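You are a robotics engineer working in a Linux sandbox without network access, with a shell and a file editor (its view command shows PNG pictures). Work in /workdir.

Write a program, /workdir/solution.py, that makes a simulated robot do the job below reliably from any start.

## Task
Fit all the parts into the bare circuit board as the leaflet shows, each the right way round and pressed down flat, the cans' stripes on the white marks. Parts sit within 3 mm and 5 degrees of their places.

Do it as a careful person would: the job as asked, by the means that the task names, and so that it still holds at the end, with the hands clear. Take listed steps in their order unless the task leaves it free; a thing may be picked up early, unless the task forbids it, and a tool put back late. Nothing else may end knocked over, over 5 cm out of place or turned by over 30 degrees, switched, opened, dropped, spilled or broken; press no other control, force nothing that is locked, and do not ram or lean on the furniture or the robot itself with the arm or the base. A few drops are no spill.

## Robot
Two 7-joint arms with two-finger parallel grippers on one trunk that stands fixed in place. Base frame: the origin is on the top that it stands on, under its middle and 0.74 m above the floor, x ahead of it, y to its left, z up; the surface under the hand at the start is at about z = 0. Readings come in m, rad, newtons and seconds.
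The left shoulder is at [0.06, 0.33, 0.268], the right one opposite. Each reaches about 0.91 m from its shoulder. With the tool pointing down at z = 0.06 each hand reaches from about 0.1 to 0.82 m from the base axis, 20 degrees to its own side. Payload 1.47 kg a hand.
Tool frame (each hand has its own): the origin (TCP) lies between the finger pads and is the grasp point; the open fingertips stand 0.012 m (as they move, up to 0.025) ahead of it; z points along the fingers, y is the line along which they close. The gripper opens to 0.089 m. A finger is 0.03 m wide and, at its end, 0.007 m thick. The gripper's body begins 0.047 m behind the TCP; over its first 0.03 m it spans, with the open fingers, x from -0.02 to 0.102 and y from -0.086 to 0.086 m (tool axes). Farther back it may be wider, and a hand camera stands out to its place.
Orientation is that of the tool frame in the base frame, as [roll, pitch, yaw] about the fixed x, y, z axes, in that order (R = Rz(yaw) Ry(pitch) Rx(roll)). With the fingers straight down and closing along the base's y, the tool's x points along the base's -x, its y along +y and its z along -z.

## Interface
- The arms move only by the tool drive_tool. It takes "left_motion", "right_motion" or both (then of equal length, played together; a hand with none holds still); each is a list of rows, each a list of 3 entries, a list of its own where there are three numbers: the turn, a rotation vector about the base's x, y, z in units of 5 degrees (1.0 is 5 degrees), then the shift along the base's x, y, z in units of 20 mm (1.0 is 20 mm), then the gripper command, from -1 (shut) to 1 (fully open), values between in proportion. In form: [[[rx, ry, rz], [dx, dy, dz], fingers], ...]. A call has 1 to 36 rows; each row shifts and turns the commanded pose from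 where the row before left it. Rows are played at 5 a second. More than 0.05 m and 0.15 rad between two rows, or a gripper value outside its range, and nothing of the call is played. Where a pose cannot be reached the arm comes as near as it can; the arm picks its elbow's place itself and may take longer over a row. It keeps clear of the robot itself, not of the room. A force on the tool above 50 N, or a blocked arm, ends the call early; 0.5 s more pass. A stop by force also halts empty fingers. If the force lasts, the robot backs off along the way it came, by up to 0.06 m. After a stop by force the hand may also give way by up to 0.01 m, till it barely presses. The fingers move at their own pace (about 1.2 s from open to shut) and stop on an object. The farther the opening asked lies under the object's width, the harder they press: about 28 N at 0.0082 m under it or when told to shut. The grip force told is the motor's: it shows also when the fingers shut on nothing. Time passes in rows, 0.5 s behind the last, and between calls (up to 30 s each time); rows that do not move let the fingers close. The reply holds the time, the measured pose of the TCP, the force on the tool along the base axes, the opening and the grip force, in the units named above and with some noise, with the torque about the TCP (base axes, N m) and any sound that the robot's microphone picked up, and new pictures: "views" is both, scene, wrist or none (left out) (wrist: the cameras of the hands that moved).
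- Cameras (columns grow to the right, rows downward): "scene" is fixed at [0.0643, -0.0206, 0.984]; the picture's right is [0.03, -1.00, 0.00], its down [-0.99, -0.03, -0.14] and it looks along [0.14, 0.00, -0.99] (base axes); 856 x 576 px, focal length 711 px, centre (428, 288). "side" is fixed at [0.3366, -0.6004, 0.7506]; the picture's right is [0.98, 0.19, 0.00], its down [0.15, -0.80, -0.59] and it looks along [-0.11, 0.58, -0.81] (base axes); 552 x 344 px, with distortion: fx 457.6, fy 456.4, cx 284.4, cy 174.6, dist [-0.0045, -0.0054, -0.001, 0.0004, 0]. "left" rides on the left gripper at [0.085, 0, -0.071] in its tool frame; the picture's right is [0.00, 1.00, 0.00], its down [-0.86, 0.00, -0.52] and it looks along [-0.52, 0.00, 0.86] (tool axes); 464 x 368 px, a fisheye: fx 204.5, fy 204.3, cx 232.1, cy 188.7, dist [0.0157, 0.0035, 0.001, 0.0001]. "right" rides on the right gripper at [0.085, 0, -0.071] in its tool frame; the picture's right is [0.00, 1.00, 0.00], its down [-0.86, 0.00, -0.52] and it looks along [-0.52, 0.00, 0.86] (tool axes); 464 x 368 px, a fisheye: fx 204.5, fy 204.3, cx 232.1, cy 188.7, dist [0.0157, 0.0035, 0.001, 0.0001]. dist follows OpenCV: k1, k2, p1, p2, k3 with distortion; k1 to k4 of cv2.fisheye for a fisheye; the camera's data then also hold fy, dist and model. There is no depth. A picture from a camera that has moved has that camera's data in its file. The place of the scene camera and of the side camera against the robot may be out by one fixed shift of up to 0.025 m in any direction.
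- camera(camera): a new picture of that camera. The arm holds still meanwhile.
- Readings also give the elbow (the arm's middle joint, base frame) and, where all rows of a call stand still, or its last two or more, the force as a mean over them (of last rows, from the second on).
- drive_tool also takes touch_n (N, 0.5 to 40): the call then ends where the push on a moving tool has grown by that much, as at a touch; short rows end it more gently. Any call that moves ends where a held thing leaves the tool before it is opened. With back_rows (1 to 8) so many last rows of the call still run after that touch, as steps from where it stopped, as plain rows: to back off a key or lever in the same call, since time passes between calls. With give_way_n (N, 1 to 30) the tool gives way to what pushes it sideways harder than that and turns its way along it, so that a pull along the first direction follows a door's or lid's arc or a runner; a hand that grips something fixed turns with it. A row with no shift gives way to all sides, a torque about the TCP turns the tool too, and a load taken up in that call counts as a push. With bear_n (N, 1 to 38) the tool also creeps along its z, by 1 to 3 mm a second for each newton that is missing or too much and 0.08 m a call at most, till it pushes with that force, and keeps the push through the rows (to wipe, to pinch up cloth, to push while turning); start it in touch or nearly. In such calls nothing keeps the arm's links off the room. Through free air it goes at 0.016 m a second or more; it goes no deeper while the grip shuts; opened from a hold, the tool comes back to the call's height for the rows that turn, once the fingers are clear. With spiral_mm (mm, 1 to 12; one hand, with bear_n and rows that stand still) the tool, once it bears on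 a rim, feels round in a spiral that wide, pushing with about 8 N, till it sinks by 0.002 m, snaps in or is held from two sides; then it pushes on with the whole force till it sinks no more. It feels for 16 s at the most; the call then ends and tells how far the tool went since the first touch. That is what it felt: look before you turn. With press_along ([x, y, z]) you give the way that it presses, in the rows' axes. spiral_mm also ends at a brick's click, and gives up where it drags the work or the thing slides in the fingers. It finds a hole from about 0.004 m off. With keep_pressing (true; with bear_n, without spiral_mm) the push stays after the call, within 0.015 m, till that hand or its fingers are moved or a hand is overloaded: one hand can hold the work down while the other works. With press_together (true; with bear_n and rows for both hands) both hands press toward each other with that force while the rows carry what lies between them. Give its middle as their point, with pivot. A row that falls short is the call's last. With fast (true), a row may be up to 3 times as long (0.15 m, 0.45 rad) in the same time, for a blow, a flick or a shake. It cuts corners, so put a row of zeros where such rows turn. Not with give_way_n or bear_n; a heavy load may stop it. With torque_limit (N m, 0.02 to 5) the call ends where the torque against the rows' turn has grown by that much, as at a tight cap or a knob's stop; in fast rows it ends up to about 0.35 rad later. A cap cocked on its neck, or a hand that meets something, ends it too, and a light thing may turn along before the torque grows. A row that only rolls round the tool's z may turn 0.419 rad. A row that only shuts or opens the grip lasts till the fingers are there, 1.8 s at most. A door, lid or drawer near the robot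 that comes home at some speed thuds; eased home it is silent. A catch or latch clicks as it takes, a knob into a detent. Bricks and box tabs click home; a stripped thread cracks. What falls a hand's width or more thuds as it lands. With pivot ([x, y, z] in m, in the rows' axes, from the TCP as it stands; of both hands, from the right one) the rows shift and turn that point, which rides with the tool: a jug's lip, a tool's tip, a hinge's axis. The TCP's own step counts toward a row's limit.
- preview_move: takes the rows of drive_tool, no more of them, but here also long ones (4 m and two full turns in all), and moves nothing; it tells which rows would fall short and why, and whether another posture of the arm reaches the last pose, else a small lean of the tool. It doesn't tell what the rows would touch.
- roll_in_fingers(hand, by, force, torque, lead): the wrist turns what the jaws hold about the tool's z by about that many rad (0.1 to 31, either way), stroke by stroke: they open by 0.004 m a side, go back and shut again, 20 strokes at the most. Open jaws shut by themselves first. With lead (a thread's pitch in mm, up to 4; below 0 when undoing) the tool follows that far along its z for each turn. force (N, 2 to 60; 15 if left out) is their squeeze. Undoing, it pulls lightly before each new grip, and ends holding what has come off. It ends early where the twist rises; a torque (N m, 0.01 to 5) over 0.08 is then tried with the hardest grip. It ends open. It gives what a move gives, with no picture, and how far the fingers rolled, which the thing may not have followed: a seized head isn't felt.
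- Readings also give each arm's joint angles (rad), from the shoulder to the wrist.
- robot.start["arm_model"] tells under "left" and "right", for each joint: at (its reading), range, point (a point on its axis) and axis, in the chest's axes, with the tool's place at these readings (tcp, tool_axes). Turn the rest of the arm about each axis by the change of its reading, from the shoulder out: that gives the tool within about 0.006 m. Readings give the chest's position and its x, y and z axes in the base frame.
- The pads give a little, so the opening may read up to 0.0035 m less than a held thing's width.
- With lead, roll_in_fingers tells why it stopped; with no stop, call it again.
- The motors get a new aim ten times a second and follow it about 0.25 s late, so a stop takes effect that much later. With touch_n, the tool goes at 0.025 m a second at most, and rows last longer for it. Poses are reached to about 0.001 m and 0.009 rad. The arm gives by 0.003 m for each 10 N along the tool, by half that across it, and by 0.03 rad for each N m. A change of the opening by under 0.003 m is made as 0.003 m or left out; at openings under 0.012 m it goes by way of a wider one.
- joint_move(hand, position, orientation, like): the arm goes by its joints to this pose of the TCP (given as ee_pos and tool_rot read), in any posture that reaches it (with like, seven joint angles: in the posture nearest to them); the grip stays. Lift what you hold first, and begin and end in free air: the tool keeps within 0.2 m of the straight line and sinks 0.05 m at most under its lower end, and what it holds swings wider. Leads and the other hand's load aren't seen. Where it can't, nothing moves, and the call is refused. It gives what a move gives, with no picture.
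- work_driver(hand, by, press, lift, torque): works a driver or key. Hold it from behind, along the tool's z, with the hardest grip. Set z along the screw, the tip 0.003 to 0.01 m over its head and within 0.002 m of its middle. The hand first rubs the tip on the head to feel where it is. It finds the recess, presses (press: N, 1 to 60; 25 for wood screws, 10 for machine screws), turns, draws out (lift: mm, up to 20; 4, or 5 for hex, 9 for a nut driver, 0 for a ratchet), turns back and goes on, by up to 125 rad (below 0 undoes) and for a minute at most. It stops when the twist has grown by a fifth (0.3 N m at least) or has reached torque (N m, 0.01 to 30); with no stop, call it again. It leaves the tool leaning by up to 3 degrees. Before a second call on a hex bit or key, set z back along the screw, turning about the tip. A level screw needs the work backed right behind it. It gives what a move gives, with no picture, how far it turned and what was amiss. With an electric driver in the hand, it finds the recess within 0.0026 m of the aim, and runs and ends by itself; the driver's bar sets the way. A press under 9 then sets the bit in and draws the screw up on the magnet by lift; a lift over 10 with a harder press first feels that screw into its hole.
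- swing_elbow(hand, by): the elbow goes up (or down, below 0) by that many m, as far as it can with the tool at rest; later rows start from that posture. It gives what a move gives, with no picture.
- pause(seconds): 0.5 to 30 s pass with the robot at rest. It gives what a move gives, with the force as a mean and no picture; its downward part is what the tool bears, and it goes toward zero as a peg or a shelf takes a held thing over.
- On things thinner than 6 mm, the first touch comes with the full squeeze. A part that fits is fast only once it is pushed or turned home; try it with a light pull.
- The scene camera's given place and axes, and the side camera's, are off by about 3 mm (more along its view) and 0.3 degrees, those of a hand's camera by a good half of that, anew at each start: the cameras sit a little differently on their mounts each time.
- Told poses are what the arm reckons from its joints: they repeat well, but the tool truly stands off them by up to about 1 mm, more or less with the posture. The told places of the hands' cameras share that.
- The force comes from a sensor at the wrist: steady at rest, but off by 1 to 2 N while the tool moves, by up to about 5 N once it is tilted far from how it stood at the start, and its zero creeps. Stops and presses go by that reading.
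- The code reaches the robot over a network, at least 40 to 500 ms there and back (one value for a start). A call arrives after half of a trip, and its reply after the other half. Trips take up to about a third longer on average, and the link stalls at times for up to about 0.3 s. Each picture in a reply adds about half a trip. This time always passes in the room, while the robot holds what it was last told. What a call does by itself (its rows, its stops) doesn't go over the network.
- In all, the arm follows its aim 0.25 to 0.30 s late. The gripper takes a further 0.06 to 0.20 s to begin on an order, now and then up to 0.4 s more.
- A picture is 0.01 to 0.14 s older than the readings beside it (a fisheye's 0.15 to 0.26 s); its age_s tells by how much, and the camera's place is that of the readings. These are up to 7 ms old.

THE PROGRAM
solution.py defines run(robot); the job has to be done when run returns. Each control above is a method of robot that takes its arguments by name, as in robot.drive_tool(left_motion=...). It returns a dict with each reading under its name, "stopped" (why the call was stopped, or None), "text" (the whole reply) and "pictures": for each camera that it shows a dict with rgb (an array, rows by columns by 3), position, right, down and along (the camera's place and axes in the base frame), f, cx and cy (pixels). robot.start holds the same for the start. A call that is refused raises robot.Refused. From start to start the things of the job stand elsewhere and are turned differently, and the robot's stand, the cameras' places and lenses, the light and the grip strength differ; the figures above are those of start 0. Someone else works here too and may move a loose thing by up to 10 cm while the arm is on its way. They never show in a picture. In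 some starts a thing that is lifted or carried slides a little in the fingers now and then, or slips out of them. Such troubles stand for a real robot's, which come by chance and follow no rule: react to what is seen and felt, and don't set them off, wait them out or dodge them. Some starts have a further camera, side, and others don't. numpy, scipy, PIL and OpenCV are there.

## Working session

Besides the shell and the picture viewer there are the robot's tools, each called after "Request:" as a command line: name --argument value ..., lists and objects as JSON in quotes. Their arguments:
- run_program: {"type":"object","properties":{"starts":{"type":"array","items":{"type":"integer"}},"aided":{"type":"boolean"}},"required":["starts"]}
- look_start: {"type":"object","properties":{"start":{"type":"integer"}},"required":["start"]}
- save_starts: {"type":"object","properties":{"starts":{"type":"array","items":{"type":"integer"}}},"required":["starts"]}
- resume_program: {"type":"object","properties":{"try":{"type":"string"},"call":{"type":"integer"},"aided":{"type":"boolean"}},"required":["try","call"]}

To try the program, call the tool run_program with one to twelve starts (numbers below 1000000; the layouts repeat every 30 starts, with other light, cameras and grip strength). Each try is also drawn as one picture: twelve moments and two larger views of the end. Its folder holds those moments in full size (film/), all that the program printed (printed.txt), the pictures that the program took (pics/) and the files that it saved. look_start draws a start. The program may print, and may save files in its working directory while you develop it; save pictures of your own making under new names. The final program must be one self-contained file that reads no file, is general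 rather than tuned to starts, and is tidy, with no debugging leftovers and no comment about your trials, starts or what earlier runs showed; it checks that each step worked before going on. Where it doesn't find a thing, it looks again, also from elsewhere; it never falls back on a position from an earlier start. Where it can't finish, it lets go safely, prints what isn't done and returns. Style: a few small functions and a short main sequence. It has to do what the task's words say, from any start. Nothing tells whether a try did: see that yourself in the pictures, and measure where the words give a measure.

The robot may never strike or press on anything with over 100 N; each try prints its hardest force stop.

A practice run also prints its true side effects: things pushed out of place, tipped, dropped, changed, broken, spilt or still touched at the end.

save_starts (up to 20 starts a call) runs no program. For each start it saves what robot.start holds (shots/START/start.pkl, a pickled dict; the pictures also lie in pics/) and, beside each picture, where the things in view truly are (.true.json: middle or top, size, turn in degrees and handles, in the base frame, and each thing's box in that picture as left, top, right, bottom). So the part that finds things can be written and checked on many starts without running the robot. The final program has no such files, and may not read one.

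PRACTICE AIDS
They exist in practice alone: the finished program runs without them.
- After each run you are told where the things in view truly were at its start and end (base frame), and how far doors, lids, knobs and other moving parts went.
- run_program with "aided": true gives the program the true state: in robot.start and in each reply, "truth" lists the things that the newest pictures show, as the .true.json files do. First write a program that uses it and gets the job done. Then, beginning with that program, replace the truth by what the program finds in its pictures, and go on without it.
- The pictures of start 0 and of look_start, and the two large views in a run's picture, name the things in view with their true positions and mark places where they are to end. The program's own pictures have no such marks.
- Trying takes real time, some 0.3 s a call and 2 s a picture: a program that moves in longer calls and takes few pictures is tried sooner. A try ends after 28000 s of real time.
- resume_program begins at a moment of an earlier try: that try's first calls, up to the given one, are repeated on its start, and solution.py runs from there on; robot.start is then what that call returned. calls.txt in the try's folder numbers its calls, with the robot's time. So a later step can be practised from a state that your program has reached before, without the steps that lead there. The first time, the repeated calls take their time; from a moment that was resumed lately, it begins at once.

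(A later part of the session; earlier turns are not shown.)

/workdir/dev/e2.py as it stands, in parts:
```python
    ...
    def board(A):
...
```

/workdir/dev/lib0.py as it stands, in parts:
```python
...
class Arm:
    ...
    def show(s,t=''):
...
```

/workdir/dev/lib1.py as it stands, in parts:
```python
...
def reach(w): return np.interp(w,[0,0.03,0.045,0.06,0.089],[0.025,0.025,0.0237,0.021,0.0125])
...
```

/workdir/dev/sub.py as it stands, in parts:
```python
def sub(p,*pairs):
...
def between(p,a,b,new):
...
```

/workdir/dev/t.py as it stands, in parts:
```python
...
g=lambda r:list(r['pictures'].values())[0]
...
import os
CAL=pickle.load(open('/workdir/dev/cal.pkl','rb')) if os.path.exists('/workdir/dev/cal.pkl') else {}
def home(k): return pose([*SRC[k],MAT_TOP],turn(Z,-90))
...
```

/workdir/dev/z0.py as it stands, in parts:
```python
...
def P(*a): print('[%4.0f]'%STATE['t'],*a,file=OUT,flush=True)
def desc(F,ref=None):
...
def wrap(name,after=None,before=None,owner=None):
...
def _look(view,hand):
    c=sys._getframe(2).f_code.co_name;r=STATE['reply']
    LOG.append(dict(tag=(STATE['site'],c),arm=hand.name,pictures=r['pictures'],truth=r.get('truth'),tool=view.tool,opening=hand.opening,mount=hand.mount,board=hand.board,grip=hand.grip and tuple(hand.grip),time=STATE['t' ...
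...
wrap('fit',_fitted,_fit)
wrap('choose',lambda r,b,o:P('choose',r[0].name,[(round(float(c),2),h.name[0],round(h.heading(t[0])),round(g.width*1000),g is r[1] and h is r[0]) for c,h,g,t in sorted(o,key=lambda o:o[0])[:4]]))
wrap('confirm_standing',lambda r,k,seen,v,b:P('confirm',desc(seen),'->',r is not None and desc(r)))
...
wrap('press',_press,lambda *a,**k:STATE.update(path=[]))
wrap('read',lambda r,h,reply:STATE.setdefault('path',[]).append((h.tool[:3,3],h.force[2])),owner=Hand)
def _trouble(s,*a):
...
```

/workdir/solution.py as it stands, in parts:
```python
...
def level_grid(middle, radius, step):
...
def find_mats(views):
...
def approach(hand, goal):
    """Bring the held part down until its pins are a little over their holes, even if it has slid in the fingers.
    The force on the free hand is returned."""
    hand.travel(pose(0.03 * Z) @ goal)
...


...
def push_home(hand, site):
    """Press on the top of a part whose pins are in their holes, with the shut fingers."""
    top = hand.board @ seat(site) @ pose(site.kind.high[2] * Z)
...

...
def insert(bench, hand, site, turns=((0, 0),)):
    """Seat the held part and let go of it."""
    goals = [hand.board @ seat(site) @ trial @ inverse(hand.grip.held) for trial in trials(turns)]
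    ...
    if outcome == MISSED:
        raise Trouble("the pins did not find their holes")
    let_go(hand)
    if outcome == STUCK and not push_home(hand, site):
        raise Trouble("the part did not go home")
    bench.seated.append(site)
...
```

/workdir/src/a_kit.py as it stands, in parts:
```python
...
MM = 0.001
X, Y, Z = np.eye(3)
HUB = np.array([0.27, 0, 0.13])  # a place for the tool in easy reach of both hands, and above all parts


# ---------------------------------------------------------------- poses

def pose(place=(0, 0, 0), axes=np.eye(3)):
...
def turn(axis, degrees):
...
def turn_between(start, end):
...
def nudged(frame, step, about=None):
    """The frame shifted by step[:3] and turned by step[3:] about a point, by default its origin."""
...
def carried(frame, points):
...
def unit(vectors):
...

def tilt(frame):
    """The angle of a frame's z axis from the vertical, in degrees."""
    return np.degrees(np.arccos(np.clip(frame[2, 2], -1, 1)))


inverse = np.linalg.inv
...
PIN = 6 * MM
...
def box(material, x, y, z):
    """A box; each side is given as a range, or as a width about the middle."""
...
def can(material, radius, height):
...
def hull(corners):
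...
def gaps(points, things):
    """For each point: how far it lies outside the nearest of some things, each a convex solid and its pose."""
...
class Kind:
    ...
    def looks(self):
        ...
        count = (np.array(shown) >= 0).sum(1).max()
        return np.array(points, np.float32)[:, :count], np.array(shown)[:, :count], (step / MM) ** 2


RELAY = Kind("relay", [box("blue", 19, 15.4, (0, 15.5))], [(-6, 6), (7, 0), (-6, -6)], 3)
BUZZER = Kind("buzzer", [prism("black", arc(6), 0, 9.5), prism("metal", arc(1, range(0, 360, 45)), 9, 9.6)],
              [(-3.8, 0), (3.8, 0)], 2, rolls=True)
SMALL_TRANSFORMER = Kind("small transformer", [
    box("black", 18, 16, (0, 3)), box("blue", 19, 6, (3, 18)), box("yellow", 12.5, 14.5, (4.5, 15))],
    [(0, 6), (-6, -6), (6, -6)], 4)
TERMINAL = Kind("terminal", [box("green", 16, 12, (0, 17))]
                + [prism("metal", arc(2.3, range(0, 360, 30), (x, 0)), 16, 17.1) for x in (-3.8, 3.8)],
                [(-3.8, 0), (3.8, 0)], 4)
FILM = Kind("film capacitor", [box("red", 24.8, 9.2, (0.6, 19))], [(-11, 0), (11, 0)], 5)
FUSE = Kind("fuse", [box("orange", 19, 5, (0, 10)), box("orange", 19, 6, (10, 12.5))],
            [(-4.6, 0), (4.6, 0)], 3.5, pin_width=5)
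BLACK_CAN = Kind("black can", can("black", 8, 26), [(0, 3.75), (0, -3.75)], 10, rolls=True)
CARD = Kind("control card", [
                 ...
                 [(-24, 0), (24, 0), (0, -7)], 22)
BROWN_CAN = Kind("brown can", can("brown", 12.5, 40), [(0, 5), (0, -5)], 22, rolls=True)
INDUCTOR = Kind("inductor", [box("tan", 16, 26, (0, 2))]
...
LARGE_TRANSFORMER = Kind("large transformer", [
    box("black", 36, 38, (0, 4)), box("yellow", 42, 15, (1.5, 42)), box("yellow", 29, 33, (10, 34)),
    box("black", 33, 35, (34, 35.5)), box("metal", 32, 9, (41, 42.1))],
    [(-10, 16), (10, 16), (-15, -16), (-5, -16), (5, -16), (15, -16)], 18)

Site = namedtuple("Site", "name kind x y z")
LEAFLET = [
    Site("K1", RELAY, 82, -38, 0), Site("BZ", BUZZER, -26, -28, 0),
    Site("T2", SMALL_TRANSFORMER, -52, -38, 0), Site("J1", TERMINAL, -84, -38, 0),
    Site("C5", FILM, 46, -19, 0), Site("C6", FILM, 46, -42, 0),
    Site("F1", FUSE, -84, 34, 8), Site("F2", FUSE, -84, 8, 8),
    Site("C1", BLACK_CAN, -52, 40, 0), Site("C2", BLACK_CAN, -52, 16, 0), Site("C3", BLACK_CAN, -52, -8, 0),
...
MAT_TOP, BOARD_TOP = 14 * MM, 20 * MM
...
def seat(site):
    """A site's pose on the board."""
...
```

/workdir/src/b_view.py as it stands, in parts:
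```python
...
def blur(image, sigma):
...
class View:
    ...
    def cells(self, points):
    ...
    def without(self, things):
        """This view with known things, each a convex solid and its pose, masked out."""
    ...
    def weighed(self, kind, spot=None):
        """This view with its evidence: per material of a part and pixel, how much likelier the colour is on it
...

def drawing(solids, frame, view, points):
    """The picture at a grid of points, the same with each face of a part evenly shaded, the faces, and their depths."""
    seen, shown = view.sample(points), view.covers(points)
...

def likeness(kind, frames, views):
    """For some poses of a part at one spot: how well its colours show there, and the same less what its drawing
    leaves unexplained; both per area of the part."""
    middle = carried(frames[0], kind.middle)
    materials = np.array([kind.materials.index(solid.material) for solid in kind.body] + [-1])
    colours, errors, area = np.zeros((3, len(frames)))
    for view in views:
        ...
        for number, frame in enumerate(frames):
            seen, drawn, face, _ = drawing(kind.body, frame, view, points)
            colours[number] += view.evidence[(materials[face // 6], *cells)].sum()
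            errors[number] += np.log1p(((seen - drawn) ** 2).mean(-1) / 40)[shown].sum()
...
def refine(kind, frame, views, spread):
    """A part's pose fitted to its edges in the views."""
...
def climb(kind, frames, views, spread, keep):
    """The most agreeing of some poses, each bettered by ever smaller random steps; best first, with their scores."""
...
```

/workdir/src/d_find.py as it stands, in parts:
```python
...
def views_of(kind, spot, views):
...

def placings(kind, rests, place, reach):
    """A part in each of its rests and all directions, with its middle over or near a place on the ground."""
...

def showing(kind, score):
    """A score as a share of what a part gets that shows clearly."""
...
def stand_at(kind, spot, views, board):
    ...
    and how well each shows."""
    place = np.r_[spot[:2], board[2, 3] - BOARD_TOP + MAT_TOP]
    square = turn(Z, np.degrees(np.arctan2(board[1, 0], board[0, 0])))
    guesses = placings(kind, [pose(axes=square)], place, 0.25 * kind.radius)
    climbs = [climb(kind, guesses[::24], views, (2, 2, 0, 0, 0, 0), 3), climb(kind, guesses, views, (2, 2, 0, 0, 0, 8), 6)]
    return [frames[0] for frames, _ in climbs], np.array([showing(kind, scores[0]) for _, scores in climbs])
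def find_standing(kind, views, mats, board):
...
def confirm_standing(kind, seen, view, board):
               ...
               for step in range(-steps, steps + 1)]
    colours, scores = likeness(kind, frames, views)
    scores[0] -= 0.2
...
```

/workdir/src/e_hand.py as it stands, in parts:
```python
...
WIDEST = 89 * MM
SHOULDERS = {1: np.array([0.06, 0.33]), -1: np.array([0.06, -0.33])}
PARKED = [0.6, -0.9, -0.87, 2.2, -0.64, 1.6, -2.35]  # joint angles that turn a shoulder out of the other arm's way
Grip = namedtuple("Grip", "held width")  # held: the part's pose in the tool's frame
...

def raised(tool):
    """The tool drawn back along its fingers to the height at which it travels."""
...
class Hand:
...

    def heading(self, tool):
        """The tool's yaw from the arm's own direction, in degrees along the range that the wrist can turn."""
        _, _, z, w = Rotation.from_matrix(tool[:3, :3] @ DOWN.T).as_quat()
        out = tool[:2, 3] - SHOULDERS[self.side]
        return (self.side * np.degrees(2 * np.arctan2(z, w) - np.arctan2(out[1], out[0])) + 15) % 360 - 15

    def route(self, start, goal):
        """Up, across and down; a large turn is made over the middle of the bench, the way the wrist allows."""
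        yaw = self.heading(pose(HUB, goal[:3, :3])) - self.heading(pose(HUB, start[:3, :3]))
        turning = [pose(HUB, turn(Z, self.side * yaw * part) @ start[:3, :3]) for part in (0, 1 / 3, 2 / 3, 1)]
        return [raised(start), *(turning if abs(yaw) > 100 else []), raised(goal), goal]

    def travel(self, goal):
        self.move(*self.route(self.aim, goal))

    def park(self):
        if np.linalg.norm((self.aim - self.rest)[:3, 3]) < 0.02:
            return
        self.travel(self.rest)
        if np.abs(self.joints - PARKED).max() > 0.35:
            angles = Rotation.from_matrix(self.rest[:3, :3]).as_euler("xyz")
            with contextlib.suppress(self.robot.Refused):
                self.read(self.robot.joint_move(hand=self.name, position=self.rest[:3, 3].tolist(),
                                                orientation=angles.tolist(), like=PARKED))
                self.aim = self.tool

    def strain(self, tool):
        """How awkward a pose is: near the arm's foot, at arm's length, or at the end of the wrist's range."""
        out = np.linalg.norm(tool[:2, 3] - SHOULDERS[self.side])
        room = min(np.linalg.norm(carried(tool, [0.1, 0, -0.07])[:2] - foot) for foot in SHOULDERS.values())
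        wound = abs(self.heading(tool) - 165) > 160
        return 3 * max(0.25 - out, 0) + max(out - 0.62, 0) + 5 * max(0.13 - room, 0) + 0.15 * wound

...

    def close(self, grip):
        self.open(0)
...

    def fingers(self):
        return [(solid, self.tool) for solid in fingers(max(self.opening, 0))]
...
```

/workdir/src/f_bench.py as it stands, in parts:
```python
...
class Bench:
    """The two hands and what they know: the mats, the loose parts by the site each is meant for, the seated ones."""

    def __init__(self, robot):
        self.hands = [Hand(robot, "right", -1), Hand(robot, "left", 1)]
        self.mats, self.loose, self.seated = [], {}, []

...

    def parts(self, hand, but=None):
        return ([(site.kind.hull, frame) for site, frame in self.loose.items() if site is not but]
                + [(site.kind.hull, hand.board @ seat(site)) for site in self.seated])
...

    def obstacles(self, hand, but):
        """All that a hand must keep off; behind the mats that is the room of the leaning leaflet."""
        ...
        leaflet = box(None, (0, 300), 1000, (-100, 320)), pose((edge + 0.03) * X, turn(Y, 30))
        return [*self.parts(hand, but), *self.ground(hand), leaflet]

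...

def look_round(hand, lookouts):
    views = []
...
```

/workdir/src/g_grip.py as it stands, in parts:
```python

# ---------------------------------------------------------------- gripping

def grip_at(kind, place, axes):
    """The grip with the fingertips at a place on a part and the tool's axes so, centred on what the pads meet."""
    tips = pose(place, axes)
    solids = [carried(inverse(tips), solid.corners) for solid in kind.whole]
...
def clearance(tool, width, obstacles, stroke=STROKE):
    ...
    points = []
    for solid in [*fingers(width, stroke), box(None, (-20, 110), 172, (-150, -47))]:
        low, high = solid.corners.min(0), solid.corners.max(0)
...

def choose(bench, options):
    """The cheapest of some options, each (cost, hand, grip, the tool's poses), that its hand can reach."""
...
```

```bash
cd /workdir && cp -r src dev/src_before_recovery && cat > /tmp/e.py <<'EOF'
import sys; sys.path.insert(0,'/workdir/dev')
from sub import *
sub('a_kit.py',
('''def tilt(frame):
    """The angle of a frame's z axis from the vertical, in degrees."""
    return np.degrees(np.arccos(np.clip(frame[2, 2], -1, 1)))
''','''def degrees_between(start, end):
    return np.degrees(np.linalg.norm(turn_between(start, end)))


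def righting(up):
    """The least turn that brings a direction upright."""
    return Rotation.align_vectors([Z], [up])[0]
'''),
('''        return np.array(points, np.float32)[:, :count], np.array(shown)[:, :count], (step / MM) ** 2
''','''        return np.array(points, np.float32)[:, :count], np.array(shown)[:, :count], (step / MM) ** 2

    @functools.cached_property
    def rests(self):
        """The ways to rest on level ground, standing in holes first: which way is up, and the height of the middle."""
        shell, rests = hull(np.vstack([solid.corners for solid in self.whole])), []
        for height, *down in sorted(zip(shell.offsets - shell.normals @ self.middle, *shell.normals.T)):
            up = -np.array(down)
            if gaps(self.middle - height * up, [(shell, pose())]) < 0.4 * MM and all(up @ old < 0.95 for old, _ in rests):
                rests.append((up, height))
        return [(Z, self.middle[2]), *rests]
'''),
('''for x in (-3.8, 3.8)],
                [(-3.8, 0), (3.8, 0)], 4)''','''for x in (-3.8, 3.8)]
                + [box("black", (x - 2.2, x + 2.2), (-6.1, -5), (2.3, 7.3)) for x in (-3.8, 3.8)],
                [(-3.8, 0), (3.8, 0)], 4)'''),
('can("black", 8, 26)','can("black", 8, 26.3)'),('can("brown", 12.5, 40)','can("brown", 12.5, 39.3)'),
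('''
Site = namedtuple''','''STRIPED = (BLACK_CAN, BROWN_CAN)
KEYED = (RELAY, SMALL_TRANSFORMER, LARGE_TRANSFORMER)  # these look alike from front and back, but their pins don't

Site = namedtuple'''))

sub('b_view.py',
('''def likeness(kind, frames, views):
    """For some poses of a part at one spot: how well its colours show there, and the same less what its drawing
    leaves unexplained; both per area of the part."""
    middle = carried(frames[0], kind.middle)
    materials = np.array([kind.materials.index(solid.material) for solid in kind.body] + [-1])
''','''def likeness(kind, frames, views, solids):
    """For some poses of a part at one spot: how well its colours show there, and the same less what a drawing of
    its solids leaves unexplained; both per area of the part."""
    middle = carried(frames[0], kind.middle)
    materials = np.array([kind.materials.index(solid.material) for solid in kind.body] + [-1] * (len(kind.pins) + 1))
'''),
('drawing(kind.body, frame, view, points)\n            colours','drawing(solids, frame, view, points)\n            colours'))

between('d_find.py','def placings(','def showing','''def placings(kind, directions, middle, reach):
    """A part in some directions, with its middle at or near a point."""
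    ticks = (-reach, 0, reach)
    return np.array([pose(middle + [x, y, 0] - axes @ kind.middle, axes)
                     for axes in directions for x in ticks for y in ticks])


def all_round(directions):
    return [turn(Z, yaw) @ axes for yaw in range(0, 360, 15) for axes in directions]


''')
sub('d_find.py',('''    place = np.r_[spot[:2], board[2, 3] - BOARD_TOP + MAT_TOP]
''','''    middle = np.r_[spot[:2], board[2, 3] - BOARD_TOP + MAT_TOP + kind.middle[2]]
'''),('''placings(kind, [pose(axes=square)], place, 0.25 * kind.radius)''','''placings(kind, all_round([square]), middle, 0.25 * kind.radius)'''),
('guesses[::24]','guesses[:9]'),('likeness(kind, frames, views)','likeness(kind, frames, views, kind.body)'))
open('/workdir/src/d_find.py','a').write('''

def ground_under(points, ground):
    """The height of the ground under some points."""
    tops = [carried(frame, solid.corners)[:, 2].max() for solid, frame in ground]
    return np.max([top * (gaps(points * [1, 1, 0] + (top - 2 * MM) * Z, [thing]) < 0)
                   for top, thing in zip(tops, ground)], axis=0)


def lie_at(kind, middle, views, keep):
    """Poses of a part that lies in any way about a point, the most agreeing first, and their scores."""
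    guesses = placings(kind, all_round([righting(up).as_matrix() for up, _ in kind.rests]), middle, 0.25 * kind.radius)
    return climb(kind, guesses, views, (2, 2, 2, 6, 6, 8), keep)


def find_lying(kind, views, ground):
    """The places where a part seems to lie, the likeliest first."""
    points = level_grid(HUB * [1, 1, 0], 0.54, 3 * MM)
    off_robot = np.min([np.linalg.norm(points[..., :2] - foot, axis=-1) for foot in FEET], axis=0) > 0.075
    points[..., 2] = ground_under(points, ground) + kind.size.min() / 2
    found = []
    for spot in likely_spots(kind, views, points, off_robot, 6):
        near = views_of(kind, spot, views)
        if near:
            frames, scores = lie_at(kind, spot, near, 8)
            found.append((showing(kind, scores[0]), *carried(frames[0], kind.middle)))
    return [np.array(middle) for score, *middle in sorted(found, reverse=True) if score > 0.15]


def middle_of(kind, spot, views):
    """The point near a spot at which the views agree in showing a kind's materials."""
    points = np.array([level_grid(spot + rise * MM * Z, 25 * MM, 2.5 * MM) for rise in range(-10, 40, 2)])
    sigma = 0.4 * views[0].focus[0] * kind.radius / np.linalg.norm(views[0].place - spot)
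    total = sum(blur(view.evidence[:-1].max(0), sigma)[view.cells(points)] for view in views)
    return points.reshape(-1, 3)[total.argmax()]


def settled(kind, frame, ground):
    """A part's pose laid flat on the ground, in the nearest of its rests."""
    middle = carried(frame, kind.middle)
    height = middle[2] - ground_under(middle, ground)
    up, rest = max(kind.rests, key=lambda rest: rest[0] @ frame[2, :3] - abs(rest[1] - height))
    return nudged(frame, np.r_[0, 0, rest - height, righting(frame[:3, :3] @ up).as_rotvec()], middle)


def confirm_lying(kind, spot, views, ground):
    """The exact pose of a part that lies near a spot, from close views; None if it isn't there.
    It is taken to lie flat unless the views show that it doesn't."""
    views = [view.weighed(kind, spot) for view in views]
    distinct = []
    for frame in lie_at(kind, middle_of(kind, spot, views), views, 60)[0]:
        if len(distinct) < 8 and all(degrees_between(frame, other) > 30 for other in distinct):
            distinct.append(frame)
    frames = [refine(kind, frame, views, (3, 3, 3, 10, 10, 10)) for frame in distinct]
    frames += [refine(kind, settled(kind, frame, ground), views, (3, 3, 0.3, 0.01, 0.01, 10)) for frame in frames]
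    colours, scores = likeness(kind, frames, views, kind.whole)
    scores[len(distinct):] += 0.1
    best = scores.argmax()
    return frames[best] if colours[best] > 0.3 else None


def confirm_held(kind, frame, ahead, views):
    """The exact pose of a part in the other hand, which points ahead; the part may have slid, and a can rolled."""
    views = [view.weighed(kind, carried(frame, kind.middle)) for view in views]
    guesses = [pose(slide * MM * ahead) @ frame @ pose(axes=turn(Z, roll))
               for slide in range(-2, 12, 2) for roll in range(0, 360, 8 if kind in STRIPED else 360)]
    frames, _ = climb(kind, np.array(guesses), views, (1, 1, 1, 1.5, 1.5, 1.5), 6)
    return refine(kind, frames[0], views, (2, 2, 2, 4, 4, 4))
''')

sub('a_kit.py',('''in easy reach of both hands, and above all parts
''','''in easy reach of both hands, and above all parts
SHOULDERS = {1: np.array([0.06, 0.33]), -1: np.array([0.06, -0.33])}
FEET = [*SHOULDERS.values(), np.zeros(2)]  # where the two arms and the trunk stand on the bench
'''))
sub('e_hand.py',('''SHOULDERS = {1: np.array([0.06, 0.33]), -1: np.array([0.06, -0.33])}
''',''),
('for foot in SHOULDERS.values())','for foot in FEET)'),
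('''def raised(tool):''','''def yaw_of(tool):
    _, _, z, w = Rotation.from_matrix(tool[:3, :3] @ DOWN.T).as_quat()
    return np.degrees(2 * np.arctan2(z, w))


def raised(tool):'''))
between('e_hand.py','    def heading(','    def strain','''    def heading(self, tool):
        """The tool's yaw from the arm's own direction, in degrees along the range that the wrist can turn."""
        out = tool[:2, 3] - SHOULDERS[self.side]
        return (self.side * (yaw_of(tool) - np.degrees(np.arctan2(out[1], out[0]))) + 15) % 360 - 15

    def route(self, start, goal, hub=HUB):
        """Up, across with the fingers down, and down; a large turn is made at a hub, the way the wrist allows."""
        yaw = self.heading(pose(HUB, goal[:3, :3])) - self.heading(pose(HUB, start[:3, :3]))
        turning = [pointing_down(hub, yaw_of(start) + self.side * yaw * part) for part in (0, 1 / 3, 2 / 3, 1)]
        leave, arrive = (pointing_down(raised(tool)[:3, 3], yaw_of(tool)) for tool in (start, goal))
        return [raised(start), leave, *(turning if abs(yaw) > 100 else []), arrive, raised(goal), goal]

    def travel(self, goal, hub=HUB):
        self.move(*self.route(self.aim, goal, hub))

    def roll_to(self, goal):
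        """Go to a pose close by, rolling about the tool's axis the way the wrist allows."""
        roll = self.side * (self.heading(self.aim) - self.heading(goal))
        self.move(*(self.aim @ pose(axes=turn(Z, roll * part)) for part in (1 / 3, 2 / 3)), goal)

    def park(self):
        if np.linalg.norm((self.aim - self.rest)[:3, 3]) < 0.02:
            return
        self.travel(self.rest, hub=[0.30, 0.17 * self.side, 0.27])
        if np.abs(self.joints - PARKED).max() > 0.35:
            angles = Rotation.from_matrix(self.rest[:3, :3]).as_euler("xyz")
            with contextlib.suppress(self.robot.Refused):
                self.read(self.robot.joint_move(hand=self.name, position=self.rest[:3, 3].tolist(),
                                                orientation=angles.tolist(), like=PARKED))
                self.aim = self.tool

''')
between('e_hand.py','    def close(','    def fingers(self','''    def close_on(self, frame, grip):
        """Go in over a part at a pose, feeling for what may be in the way, and close the fingers on it."""
        tool = frame @ inverse(grip.held)
        self.move(backed(tool, 8 * MM), pace=10 * MM, touch_n=8)
        self.move(tool, pace=2 * MM, touch_n=5)
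        self.open(0)
        if abs(self.opening - grip.width) > 4 * MM:
            self.open(min(max(self.opening, grip.width) + 8 * MM, WIDEST))
            raise Trouble("the fingers did not close on the part as planned")
        short = carried(inverse(self.tool), tool[:3, 3]) * [1, 0, 1]
        self.grip = Grip(pose(short) @ grip.held, self.opening)

''')

sub('f_bench.py',('''what they know: the mats, the loose parts by the site each is meant for, the seated ones."""''',
'''what they know: the mats, the parts that stand in them by the site each is meant for,
    the holes that each stood in, and the seated parts."""'''),
('self.mats, self.loose, self.seated = [], {}, []','self.mats, self.loose, self.homes, self.seated = [], {}, {}, []'),
('def parts(self, hand, but=None):','def parts(self, hand):'),('for site, frame in self.loose.items() if site is not but]','for site, frame in self.loose.items()]'),
('def obstacles(self, hand, but):','def obstacles(self, hand):'),('self.parts(hand, but)','self.parts(hand)'))
between('f_bench.py','def look_round(',None,'''def look_round(bench, hand, lookouts):
    bench.make_way_for(hand)
    hand.asked, views = WIDEST, []
    for x, y, yaw in lookouts:
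        tool = pointing_down([x, y * hand.side, HUB[2]], yaw * hand.side)
        if hand.can_reach(tool):
            hand.travel(tool)
            views.append(hand.look())
    return views


def take_stock(bench, sites, views):
    """Find the mats, and the parts for some sites that stand in them, the larger ones first."""
    bench.mats, bench.loose = find_mats(views) or bench.mats, {}
    for site in sorted(sites, key=lambda site: -site.kind.size.prod()):
        frame = find_standing(site.kind, views, bench.mats, bench.hands[1].board) if bench.mats else None
        if frame is not None:
            bench.loose[site] = frame
            views = [view.without([(site.kind.hull, frame)]) for view in views]


def survey(bench):
    """Calibrate both hands and find the parts."""
    views = []
    for hand in bench.hands:
        bench.make_way_for(hand)
        hand.asked = WIDEST
        calibrate(hand)
        views += look_round(bench, hand, LOOKOUTS)
    take_stock(bench, LEAFLET, views)
''')

sub('g_grip.py',('''[*fingers(width, stroke), box(None, (-20, 110), 172, (-150, -47))]''','''[*fingers(width, stroke), box(None, (-20, 110), 172, (-100, -47)), box(None, (-50, 110), 172, (-200, -100))]'''))
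between('g_grip.py','def choose(',None,'''def grip_options(bench, hands, grips, places):
    """Each hand with each grip, priced for holding the part at all of some places, each a pose as a hand sees it."""
    options = []
    for hand in hands:
        obstacles = bench.obstacles(hand)
        for cost, grip in grips:
            tools = [place(hand) @ inverse(grip.held) for place in places]
            if max(tool[2, 2] for tool in tools) < -0.45:
                cost += max(map(hand.strain, tools)) + 0.01 * (hand.aim[2, 3] > 0.25)
                cost += sum(tightness(clearance(tool, grip.width, obstacles)) for tool in tools)
                options.append(Option(cost, hand, grip, tools))
    return options


def choose(bench, options):
    """The cheapest of some options that its hand can reach."""
    for option in sorted(options, key=lambda option: option.cost)[:24]:
        if option.cost < 4:
            bench.make_way_for(option.hand)
            if option.hand.can_reach(*option.tools):
                return option
    raise Trouble("no grip is in reach")


def hovering(tool):
    return backed(tool, max(0.09 - tool[2, 3], 0.03) / -tool[2, 2])


def pick_up(bench, hand, frame, grip):
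    tool = frame @ inverse(grip.held)
    roomy = clearance(tool, grip.width, bench.obstacles(hand), 3 * STROKE) > 0
    hand.open(grip.width + STROKE * (1 + 2 * roomy))
    hand.travel(hovering(tool))
    hand.close_on(frame, grip)
    hand.move(backed(hand.aim, 12 * MM), pace=6 * MM)


def let_go(hand):
    hand.open(min(max(hand.opening, 0) + STROKE, WIDEST))
    hand.move(backed(hand.aim, 0.02), pace=10 * MM)
    hand.move(raised(hand.aim))


def take_standing(bench, site):
    """Look closely at a part in its mat and pick it up; the hand that holds it is returned."""
    kind, seen = site.kind, bench.loose.pop(site)
    places = [lambda hand: seen, lambda hand: hand.board @ seat(site)]
    _, hand, grip, tools = choose(bench, grip_options(bench, bench.hands, upright_grips(kind, kind.tip), places))
    hand.asked = WIDEST
    hand.travel(hovering(tools[0]))
    frame = confirm_standing(kind, seen, hand.look().without(bench.parts(hand)), hand.board)
    if frame is None or degrees_between(seen, frame) > 30:
        raise Trouble("the part does not stand as it did")
    bench.homes[site] = frame
    pick_up(bench, hand, frame, grip)
    return hand
''')
sub('g_grip.py',('''- gripping
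''','''- gripping

Option = namedtuple("Option", "cost hand grip tools")

'''))
EOF
python3 /tmp/e.py
cat > src/h_insert.py <<'EOF'


# ---------------------------------------------------------------- inserting

def press(hand, goal, unloaded, hardest, deepest):
    """Push down toward a pose in short steps that lean against the arm's give, until the part snaps home,
    the force passes a limit or the tool gets too deep."""
    inward = unit(SHOULDERS[hand.side] - goal[:2, 3])
    while not hand.snapped and hand.aim[2, 3] > goal[2, 3] - 0.04:
        force, miss = hand.force - unloaded, (goal - hand.tool)[:3, 3]
        if force[2] > hardest or miss[2] > deepest:
            return
        if force[2] > 2:
            step = np.r_[(0.12 * force[:2] + 0.46 * inward) * MM, -2.3 * MM, 0.7 * turn_between(hand.tool, goal)]
        else:
            step = np.r_[0.6 * miss[:2], -2.3 * MM, 0, 0, 0]
        if hand.drive([nudged(hand.aim, step)])["stopped"]:
            return


def caught(hand, unloaded):
    """Whether the held part's pins are in holes: a part that only stands on them slides aside when nudged."""
    start = hand.tool
    light = pose(np.r_[start[:2, 3], hand.aim[2, 3] + 0.3 * MM * max((hand.force - unloaded)[2] - 2, 0)], hand.aim[:3, :3])
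    hand.drive([light, light, light @ pose(5 * MM * Y)])
    moved = abs((inverse(start) @ hand.tool)[1, 3])
    hand.drive([light])
    return moved < 1.3 * MM


def approach(hand, goal):
    """Bring the held part down until its pins are a little over their holes, even if it has slid in the fingers.
    The force on the free hand is returned."""
    hand.travel(pose(0.03 * Z) @ goal)
    unloaded = hand.force
    if hand.drive([pose(14 * MM * Z) @ goal], pace=3 * MM, touch_n=5)["stopped"]:
        hand.drive([pose(7 * MM * Z) @ hand.tool])
    return unloaded


def deepest(hand):
    """How far under its goal the hand may get, as the part slides in it, before the fingertips land."""
    return np.clip(carried(inverse(hand.grip.held), fingertip(hand.grip.width) * Z)[2] - 2.5 * MM, 0, 3 * MM)


def catches(hand, aims):
    """Try the held part's pins in their holes, each time where those are likeliest after all misses so far.
    Each aim is a pose of the tool and its odds. Whenever the pins catch, the pose and the free force are yielded."""
    shifts = level_grid(0, 4 * MM, 0.25 * MM)
    odds = np.multiply.outer([weight for _, weight in aims], (1 + ((shifts / MM) ** 2).sum(-1) / 2) ** -2.5)
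    for attempt in range(25 + 5 * len(aims)):
        number, *cell = np.unravel_index(gaussian_filter(odds, (0, 2, 2)).argmax(), odds.shape)
        goal = pose(shifts[tuple(cell)]) @ aims[number][0]
        if attempt == 0 or degrees_between(hand.aim, goal) > 60:
            unloaded = approach(hand, goal)
        else:
            hand.move(pose((hand.aim - goal)[2, 3] * Z) @ goal)
        hand.snapped = False
        press(hand, goal, unloaded, 6, deepest(hand))
        tried = (hand.tool - aims[number][0])[:3, 3] * [1, 1, 0]
        if hand.snapped or caught(hand, unloaded):
            yield goal, unloaded
        odds[number] *= 1 - 0.8 * np.exp(-(np.linalg.norm(shifts - tried, axis=-1) / (0.8 * MM)) ** 4)
        hand.drive([pose(7 * MM * Z) @ hand.tool], pace=5 * MM)
    raise Trouble("the pins did not find their holes")


def aims_at(bench, hand, place, turns):
    """The tool's poses that put the held part at a place, turned by each of some angles, with the odds of each;
    only those with room for the fingers."""
    tools = {angle: place @ pose(axes=turn(Z, angle)) @ inverse(hand.grip.held) for angle in turns}
    return [(tool, turns[angle]) for angle, tool in tools.items()
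            if clearance(tool, hand.grip.width, bench.obstacles(hand), 0) > -0.5 * MM
            and (angle != 180 or hand.can_reach(tool))]


def push_home(hand, site):
    """Press on the top of a part whose pins are in their holes, with the shut fingers."""
    top = hand.board @ seat(site) @ pose(site.kind.high[2] * Z)
    goal = backed(pose(top[:3, 3], hand.aim[:3, :3]), fingertip(0))
    hand.open(0)
    hand.travel(backed(goal, 2 * PIN))
    press(hand, goal, hand.force, 41, 4 * MM)
    height = hand.tool[2, 3] - goal[2, 3]
    hand.move(raised(hand.aim))
    if not hand.snapped and abs(height) > 1.2 * MM:
        raise Trouble("the part did not go home")


def put_back(bench, hand, site):
    """Stand the held can in its holes in the mat again, to be gripped anew."""
    aims = site in bench.homes and aims_at(bench, hand, bench.homes[site], {0: 1, -8: 0.1, 8: 0.1})
    if aims:
        next(catches(hand, aims))
        bench.loose[site] = bench.homes[site]
        let_go(hand)


def check_roll(hand, site):
    """Over the site, see by its stripe how far a can has rolled in the fingers; False if the stripe can't show."""
    if site.kind not in STRIPED or hand.grip.held[0, 1] > -0.9:
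        return False
    hand.travel(pose(0.03 * Z) @ hand.board @ seat(site) @ inverse(hand.grip.held))
    view = hand.look()
    frame = roll_of_can(site.kind, hand.tool @ hand.grip.held, view)
    roll = np.degrees(turn_between(hand.grip.held, inverse(hand.tool) @ frame)[2])
    hand.grip = hand.grip._replace(held=pose(axes=turn(Z, roll)) @ hand.grip.held)
    return True


def likely_turns(hand, site, fallen):
    """The angles by which the held part may be turned from what is thought, with their odds."""
    if check_roll(hand, site):
        return {0: 1, -8: 0.05, 8: 0.05}
    if site.kind is BUZZER and fallen:
        return {angle: 1 / (1 + abs(angle) / 12) for angle in range(-84, 96, 12)}
    if site.kind.rolls:
        return {0: 1, -12: 0.08, 12: 0.08, -24: 0.06, 24: 0.06}
    return {0: 1, 180: 0.2} if fallen and site.kind in KEYED else {0: 1}


def insert(bench, hand, site, fallen):
    """Seat the held part and let go of it."""
    turns = likely_turns(hand, site, fallen)
    aims = aims_at(bench, hand, hand.board @ seat(site), turns)
    if not any(odds == 1 for _, odds in aims):
        put_back(bench, hand, site)
        raise Trouble("the fingers have no room with the part as it sits in them")
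    for goal, unloaded in catches(hand, aims):
        height = hand.tool[2, 3]
        press(hand, goal, unloaded, 41, deepest(hand))
        sunk = hand.tool[2, 3] < max(height - 1 * MM, goal[2, 3] + 3 * MM)
        if hand.snapped or (sunk and caught(hand, unloaded)):
            break
    hand.drive([hand.tool], pace=4 * MM)
    let_go(hand)
    if not hand.snapped:
        push_home(hand, site)
EOF
cat > src/i_fallen.py <<'EOF'


# ---------------------------------------------------------------- a part that has fallen

MEETING = np.array([0.28, 0, 0.17])  # where one hand gives a part to the other
FINGER_EDGE = 15 * MM
FAR_LOOKOUTS = [(0.30, 0.04, 0), (0.20, 0.04, 90), (0.16, 0.10, 90), (0.36, 0.46, 50), (0.24, 0.53, 90)]


def inspect(bench, kind, spot):
    """Look at a spot from all sides. The hand that looked and the pose of the part that lies there are returned."""
    tools = [pointing_down([*spot[:2], max(0.09, spot[2] + 0.05)], yaw) for yaw in range(0, 360, 60)]
    hand = min(bench.hands, key=lambda hand: sum(map(hand.strain, tools)))
    bench.make_way_for(hand)
    hand.asked, views = WIDEST, []
    for tool in sorted(tools, key=hand.heading):
        if clearance(tool, WIDEST, bench.obstacles(hand), 0) > 0 and hand.can_reach(tool):
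            hand.travel(tool)
            views.append(hand.look().without(bench.parts(hand)))
    return hand, confirm_lying(kind, spot, views, bench.ground(hand)) if len(views) > 1 else None


def ever_wider_views(bench, site):
    """Views in which a part may show: around where the hand was last, of the mats, and of the rest of the bench."""
    hand = min(bench.hands, key=lambda hand: np.linalg.norm(hand.tool[:3, 3] - HUB))
    x, y = np.clip(hand.tool[:2, 3], [0.22, -0.3], [0.3, 0.3])
    views = look_round(bench, hand, [(x, y * hand.side, yaw) for yaw in (0, 90, 180)])
    yield views
    views = [view for hand in bench.hands for view in look_round(bench, hand, LOOKOUTS + FAR_LOOKOUTS)]
    take_stock(bench, list(bench.loose), views)
    yield views


def search(bench, site):
    """Find a site's part wherever it lies. The hand that saw it and the part's pose are returned."""
    tried = []
    for views in ever_wider_views(bench, site):
        views = [view.without(bench.parts(bench.hands[0])) for view in views]
        spots = [spot for spot in find_lying(site.kind, views, bench.ground(bench.hands[0]))
                 if all(np.linalg.norm((spot - old)[:2]) > 15 * MM for old in tried)]
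        for spot in spots[:3]:
            hand, frame = inspect(bench, site.kind, spot)
            if frame is not None:
                return hand, frame
            tried.append(spot)
    raise Trouble("the part was not found")


def closing_axes(kind, frame):
    """The directions in a part's frame along which the fingers can close on its sides."""
    level = np.cross(frame[2, :3], Z)
    axes = [unit(level)] if kind.rolls and np.linalg.norm(level) > 0.3 else [X, Y]
    return axes + [-axis for axis in axes]


def deep_grips(kind, place, across, ahead):
    """Grips in line with a place on a part that close across and point ahead, with costs; the deeper the better."""
    depths, axes = (kind.hull.corners - place) @ ahead, np.column_stack([np.cross(across, ahead), across, ahead])
    for cost, share in ((0, 0.85), (0.15, 0.65), (0.4 + kind.rolls, 0.45)):
        yield cost, grip_at(kind, place + (depths.min() + min(share * np.ptp(depths), 0.035 * share)) * ahead, axes)


def top_grips(kind, frame):
    """Grips with which a part can be inserted."""
    return [(10 * abs(shift) + cost, grip_at(kind, tip * Z + shift * np.cross(across, -Z),
                                             np.column_stack([np.cross(across, -Z), across, -Z])))
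            for across in closing_axes(kind, frame) for shift in np.array([0, -5, 5, -10, 10]) * MM
            for cost, tip in ((0, kind.tip), (0.1, max(kind.tip, 0.5 * kind.size[2])))]


def side_grips(kind, frame):
    """Grips that leave the upper half of a part free for the other hand."""
    grips = []
    for across in closing_axes(kind, frame):
        widths = np.abs((kind.hull.corners - kind.middle) @ across)
        waist = kind.hull.corners[widths > widths.max() - 0.6 * MM, 2].min()
        share = np.clip(waist + 6 * MM * (waist > 0.3 * kind.size[2]), 0.45 * kind.size[2], 0.65 * kind.size[2])
        place = np.r_[kind.middle[:2], share - FINGER_EDGE]
        grips += [(0.3 + cost, grip) for cost, grip in deep_grips(kind, place, across, np.cross(-Z, across))]
    return grips


def any_grips(kind, frame):
    """Grips that only serve to lift a part out of where it lies."""
    grips, down = [], -frame[2, :3]
    for across in [axis for axis in closing_axes(kind, frame) + [Z, -Z] if abs(axis @ down) < 0.8]:
        for lean, shift in itertools.product((0, -25, 25), np.array([0, -7, 7, -13, 13]) * MM):
            ahead = turn(across, lean) @ unit(down - (down @ across) * across)
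            grips += [(1 + cost + 20 * abs(shift) + abs(lean) / 250 + 0.3 * abs(across[2]), grip) for cost, grip
                      in deep_grips(kind, kind.middle + shift * np.cross(across, ahead), across, ahead)]
    return grips


def lay_down(bench, hand, kind):
    """Lay the held part on its side, in the most open place on the mats or the board."""
    bench.make_way_for(hand)
    held, obstacles = hand.grip.held, bench.obstacles(hand)
    spots = np.vstack([carried(frame, level_grid(0, 45 * MM, 45 * MM)).reshape(-1, 3) for _, frame in bench.mats]
                      + [carried(hand.board, np.outer([-0.04, 0, 0.04], X))])
    crowding = np.maximum(0.07 - gaps(spots + 10 * MM * Z, [*bench.parts(hand), obstacles[-1]]), 0)
    corners = np.vstack([carried(held, solid.corners) for solid in kind.whole]
                        + [solid.corners for solid in fingers(hand.grip.width)])
    options = []
    for number in np.argsort(crowding + 0.05 * np.linalg.norm(spots - HUB, axis=1))[:4]:
        for yaw, pitch in itertools.product(range(0, 360, 90), (0, 30, 60)):
            axes = pointing_down(HUB, yaw, pitch)[:3, :3]
            foot = np.r_[(axes @ carried(held, kind.middle))[:2], (corners @ axes[2]).min()]
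            tool = pose(spots[number] - foot, axes)
            cost = 20 * crowding[number] + abs(tool[2, :3] @ held[:3, 2]) + pitch / 300 + hand.strain(tool)
            cost += tightness(clearance(pose(3 * MM * Z) @ tool, hand.grip.width, obstacles))
            options.append(Option(cost, hand, hand.grip, [tool]))
    tool = choose(bench, options).tools[0]
    hand.travel(pose(0.02 * Z) @ tool)
    hand.drive([pose(-2 * MM * Z) @ tool], pace=2.5 * MM, touch_n=5)
    let_go(hand)


def hand_over(bench, giver, site):
    """Show a part that is held by its sides to the other hand, which takes it by its top and is returned."""
    kind, taker = site.kind, bench.other(giver)
    giver.travel(pose(MEETING, turn(X, -45 * giver.side)) @ pointing_down([0, 0, 0], 270 * giver.side))
    frame = giver.tool @ giver.grip.held
    tip = max(kind.tip, carried(inverse(giver.grip.held), -FINGER_EDGE * X)[2] + 1.5 * MM)
    over = pose(carried(frame, (kind.high[2] + 0.03) * Z), turn(X, -45 * taker.side))
    try:
        taker.asked, views = WIDEST, []
        taker.travel(backed(over @ pose(axes=DOWN), 0.12))
        for yaw in range(0, 360, 90):
            taker.roll_to(over @ pointing_down([0, 0, 0], yaw * taker.side))
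            views.append(taker.look())
        frame = confirm_held(kind, frame, giver.tool[:3, 2], views)
        places = [lambda hand: frame, lambda hand: hand.board @ seat(site)]
        _, _, grip, tools = min(grip_options(bench, [taker], upright_grips(kind, tip), places), key=lambda way: way.cost)
        taker.roll_to(backed(tools[0], kind.high[2] - tip + 20 * MM))
        taker.open(grip.width + 2 * STROKE)
        taker.close_on(frame, grip)
        giver.open(min(giver.opening + 3 * STROKE, WIDEST))
    finally:
        for hand in (taker, giver):
            hand.drive([backed(hand.aim, 0.03)], pace=10 * MM)
        for hand in (taker, giver):
            hand.drive([backed(hand.aim, 0.12)])
    giver.park()
    return taker


def take_lying(bench, site, seer, seen):
    """Pick up a part that lies anyhow; the hand that then holds it by its top is returned."""
    kind = site.kind
    places = [lambda hand: hand.board @ inverse(seer.board) @ seen, lambda hand: hand.board @ seat(site)]
    from_top = grip_options(bench, bench.hands, top_grips(kind, seen), places)
    from_side = grip_options(bench, bench.hands, side_grips(kind, seen), places[:1])
    anyhow = grip_options(bench, bench.hands, any_grips(kind, seen), places[:1])
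    best = choose(bench, from_top + from_side + anyhow)
    pick_up(bench, best.hand, places[0](best.hand), best.grip)
    if any(best is option for option in anyhow):
        raise Trouble("the part has to be laid in the open first")
    return best.hand if any(best is option for option in from_top) else hand_over(bench, best.hand, site)
EOF
cat > src/j_job.py <<'EOF'


# ---------------------------------------------------------------- the job

def free_hands(bench, kind):
    """Draw both hands back, and lay down a part that one of them still holds."""
    for hand in bench.hands:
        if not hand.grip and hand.tool[2, 3] < HUB[2] - 0.01:
            hand.drive([raised(hand.aim)])
    for hand in bench.hands:
        if hand.grip:
            lay_down(bench, hand, kind)


def fetch_and_insert(bench, site):
    if site in bench.loose:
        return insert(bench, take_standing(bench, site), site, fallen=False)
    hand, frame = search(bench, site)
    place = hand.board @ seat(site)
    if np.linalg.norm((frame - place)[:3, 3]) > 1.5 * MM or degrees_between(frame, place) > 8:
        insert(bench, take_lying(bench, site, hand, frame), site, fallen=True)


def fit(bench, site):
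    """Seat a site's part, starting afresh after each trouble."""
    for _ in range(8):
        try:
            free_hands(bench, site.kind)
            fetch_and_insert(bench, site)
            bench.seated.append(site)
            return
        except Trouble as trouble:
            print(f"{site.kind.name} {site.name}: {trouble}")
    with contextlib.suppress(Trouble):
        free_hands(bench, site.kind)


def run(robot):
    bench = Bench(robot)
    survey(bench)
    for site in LEAFLET:
        fit(bench, site)
    for hand in bench.hands:
        hand.park()
    missing = [f"{site.kind.name} {site.name}" for site in LEAFLET if site not in bench.seated]
    print("Not fitted: " + ", ".join(missing) if missing else "All parts are fitted.")
EOF
cat > /tmp/e.py <<'EOF'
s=open('/workdir/dev/z0.py').read()
i=s.index("wrap('choose'");j=s.index("wrap('read'")
s=s[:i]+'''wrap('choose',lambda r,b,o:P('choose',r.hand.name,[(round(float(x.cost),2),x.hand.name[0],round(x.hand.heading(x.tools[0])),round(x.grip.width*1000))+(('*',) if x is r else ()) for x in sorted(o,key=lambda o:o[0])[:3]],round(r.cost,2)))
def near_truth(p,d=0.02): return [(t['name'][:12],t['yaw'],np.round(np.array(t['centre'])*1000).tolist()) for t in STATE['truth'] if np.linalg.norm(np.array(t['centre'])-p)<d]
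wrap('confirm_standing',lambda r,k,seen,v,b:P('confirm',desc(seen),'->',r is not None and desc(r)))
wrap('close_on',lambda r,h,f,g:P('closed %.1f %.1f'%(g.width*1000,h.opening*1000),(h.grip.held-g.held)[:3,3]*1000,h.force),owner=Hand)
wrap('roll_of_can',lambda r,k,f,v:P('roll',desc(r,f),near_truth(r[:3,3],.025)))
wrap('find_lying',lambda r,k,v,g:P('spots',[np.round(s*1000).tolist() for s in r]))
wrap('confirm_lying',lambda r,k,s,v,g:P('lying',len(v),r is not None and (carried(r,k.middle)*1000,'axis',r[:3,2]*100,'up',r[2,:3]*100),near_truth(s,.03)))
wrap('confirm_held',lambda r,k,f,a,v:P('held',desc(inverse(f)@r,pose()),near_truth(r[:3,3],.03)))
wrap('lay_down',lambda r,b,h,k:P('laid',h.tool[:3,3]*1000))
def _caught(r,h,un): P('  caught' if r else '  free')
wrap('caught',_caught)
def _press(r,h,goal,un,hard,deep):
    STATE['tries']+=hard<10;T=h.board@seat([s for s in LEAFLET if s.name==STATE['site']][0])
    if h.grip: at=desc(h.tool@h.grip.held,T)
    else: at='top';STATE['notes'].append('top')
    P(' press',hard,'SNAP'*h.snapped,at,' '.join('%.1f/%.0f'%((p-goal[:3,3])[2]*1000,f-un[2]) for p,f in STATE['path']))
wrap('press',_press,lambda *a,**k:STATE.update(path=[]))
'''+s[j:]
s=s.replace("c=sys._getframe(2).f_code.co_name;","c=sys._getframe(2).f_code.co_name;c=sys._getframe(3).f_code.co_name if c=='<listcomp>' else c;")
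open('/workdir/dev/z0.py','w').write(s)
EOF
python3 /tmp/e.py
cat > dev/zdrop.py <<'EOF'
# dev only: let chosen parts go in mid-carry
_travel=Hand.travel;DONE=set();RNG=np.random.default_rng(SEED)
def _drop_travel(self,goal,hub=HUB):
    if self.grip and STATE['site'] in DROP and STATE['site'] not in DONE:
        DONE.add(STATE['site']);rows=self.rows(self.route(self.aim,goal,hub)[:-2],40*MM,8);k=int(RNG.integers(1,len(rows)-1))
        rows=[[a,b,c if i<k else (self.opening+.008)/WIDEST*2-1] for i,(a,b,c) in enumerate(rows)][:k+2]
        for i in range(0,len(rows),36): self.read(self.robot.drive_tool(**{self.name+'_motion':rows[i:i+36]}))
        self.aim=self.tool;self.grip=None;P('DROPPED at',self.tool[:3,3]*1000);STATE['notes'].append('drop')
        raise Trouble('forced drop')
    return _travel(self,goal,hub)
Hand.travel=_drop_travel
if ONLY: 
    def _run(robot):
        b=Bench(robot);survey(b)
        for s in LEAFLET:
            if s.name in ONLY: fit(b,s)
EOF
echo "SEED=1;DROP='K1 C1'.split();ONLY='K1 F1 C1'.split()" > /tmp/cfg.py; ./build.sh dev/z0.py /tmp/cfg.py dev/zdrop.py; python3 -m pyflakes solution.py 2>/dev/null | head; python3 - <<'EOF'
exec(open('/workdir/dev/t.py').read())
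for k in {s.kind for s in LEAFLET}:
    F=pose(axes=righting(k.rests[1][0]).as_matrix());t=time.time()
    print(k.name,len(k.rests),[(np.round(u,1).tolist(),round(h*1000)) for u,h in k.rests[1:] if not k.rolls or abs(u[2])>.1],len(top_grips(k,F)),len(side_grips(k,F)),len(any_grips(k,F)),round(time.time()-t,1))
EOF
```

```text
1445 solution.py
fuse 7 [([-0.0, 1.0, 0.0], 3), ([-0.0, -1.0, 0.0], 3), ([-0.0, -0.0, -1.0], 6), ([1.0, -0.0, 0.0], 10), ([-1.0, -0.0, -0.0], 10), ([-0.0, -0.0, 1.0], 12)] 40 12 180 0.0
film capacitor 7 [([-0.0, 1.0, -0.0], 5), ([0.0, -1.0, 0.0], 5), ([-0.0, -0.0, -1.0], 9), ([1.0, 0.0, -0.0], 12), ([-1.0, -0.0, -0.0], 12), ([0.0, 0.0, 1.0], 16)] 40 12 180 0.0
buzzer 17 [([-0.0, 0.0, -1.0], 5), ([0.1, 0.8, 0.6], 8), ([0.1, -0.8, 0.6], 8), ([0.0, 0.0, 1.0], 11)] 40 12 180 0.0
relay 9 [([-0.0, 1.0, -0.0], 8), ([0.0, -1.0, 0.0], 8), ([-0.0, -0.0, -1.0], 8), ([1.0, 0.0, -0.0], 10), ([-1.0, -0.0, -0.0], 10), ([-0.3, 0.6, 0.8], 13), ([-0.3, -0.6, 0.8], 13), ([0.0, 0.0, 1.0], 14)] 40 12 180 0.0
brown can 16 [([-0.0, -0.0, -1.0], 20), ([0.4, 0.0, 0.9], 23), ([-0.4, 0.0, 0.9], 23), ([0.0, -0.0, 1.0], 26)] 20 6 180 0.0
large transformer 11 [([0.0, 1.0, -0.0], 18), ([0.0, -1.0, -0.0], 18), ([1.0, -0.0, -0.0], 21), ([-1.0, 0.0, 0.0], 21), ([-0.0, -0.0, -1.0], 21), ([0.0, 0.5, -0.8], 22), ([0.0, -0.5, -0.8], 22), ([0.0, 0.0, 1.0], 27), ([0.7, -0.1, 0.7], 29), ([-0.7, -0.1, 0.7], 29)] 40 12 180 0.0Traceback (most recent call last):
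  File "<stdin>", line 4, in <module>
  File "/workdir/src/i_fallen.py", line 79, in side_grips
    grips += [(0.3 + cost, grip) for cost, grip in deep_grips(kind, place, across, np.cross(-Z, across))]
                                                   ~~~~~~~~~~^^^^^^^^^^^^^^^^^^^^^^^^^^^^^^^^^^^^^^^^^^^
  File "/workdir/src/i_fallen.py", line 60, in deep_grips
    yield cost, grip_at(kind, place + (depths.min() + min(share * np.ptp(depths), 0.035 * share)) * ahead, axes)
                ~~~~~~~^^^^^^^^^^^^^^^^^^^^^^^^^^^^^^^^^^^^^^^^^^^^^^^^^^^^^^^^^^^^^^^^^^^^^^^^^^^^^^^^^^^^^^^^^
  File "/workdir/src/g_grip.py", line 12, in grip_at
    met = np.concatenate([corners[:, 1] for corners in solids
                          if (corners.min(0) < [13 * MM, 1, -1 * MM]).all() and corners[:, 0].max() > -13 * MM])
ValueError: need at least one array to concatenate
```

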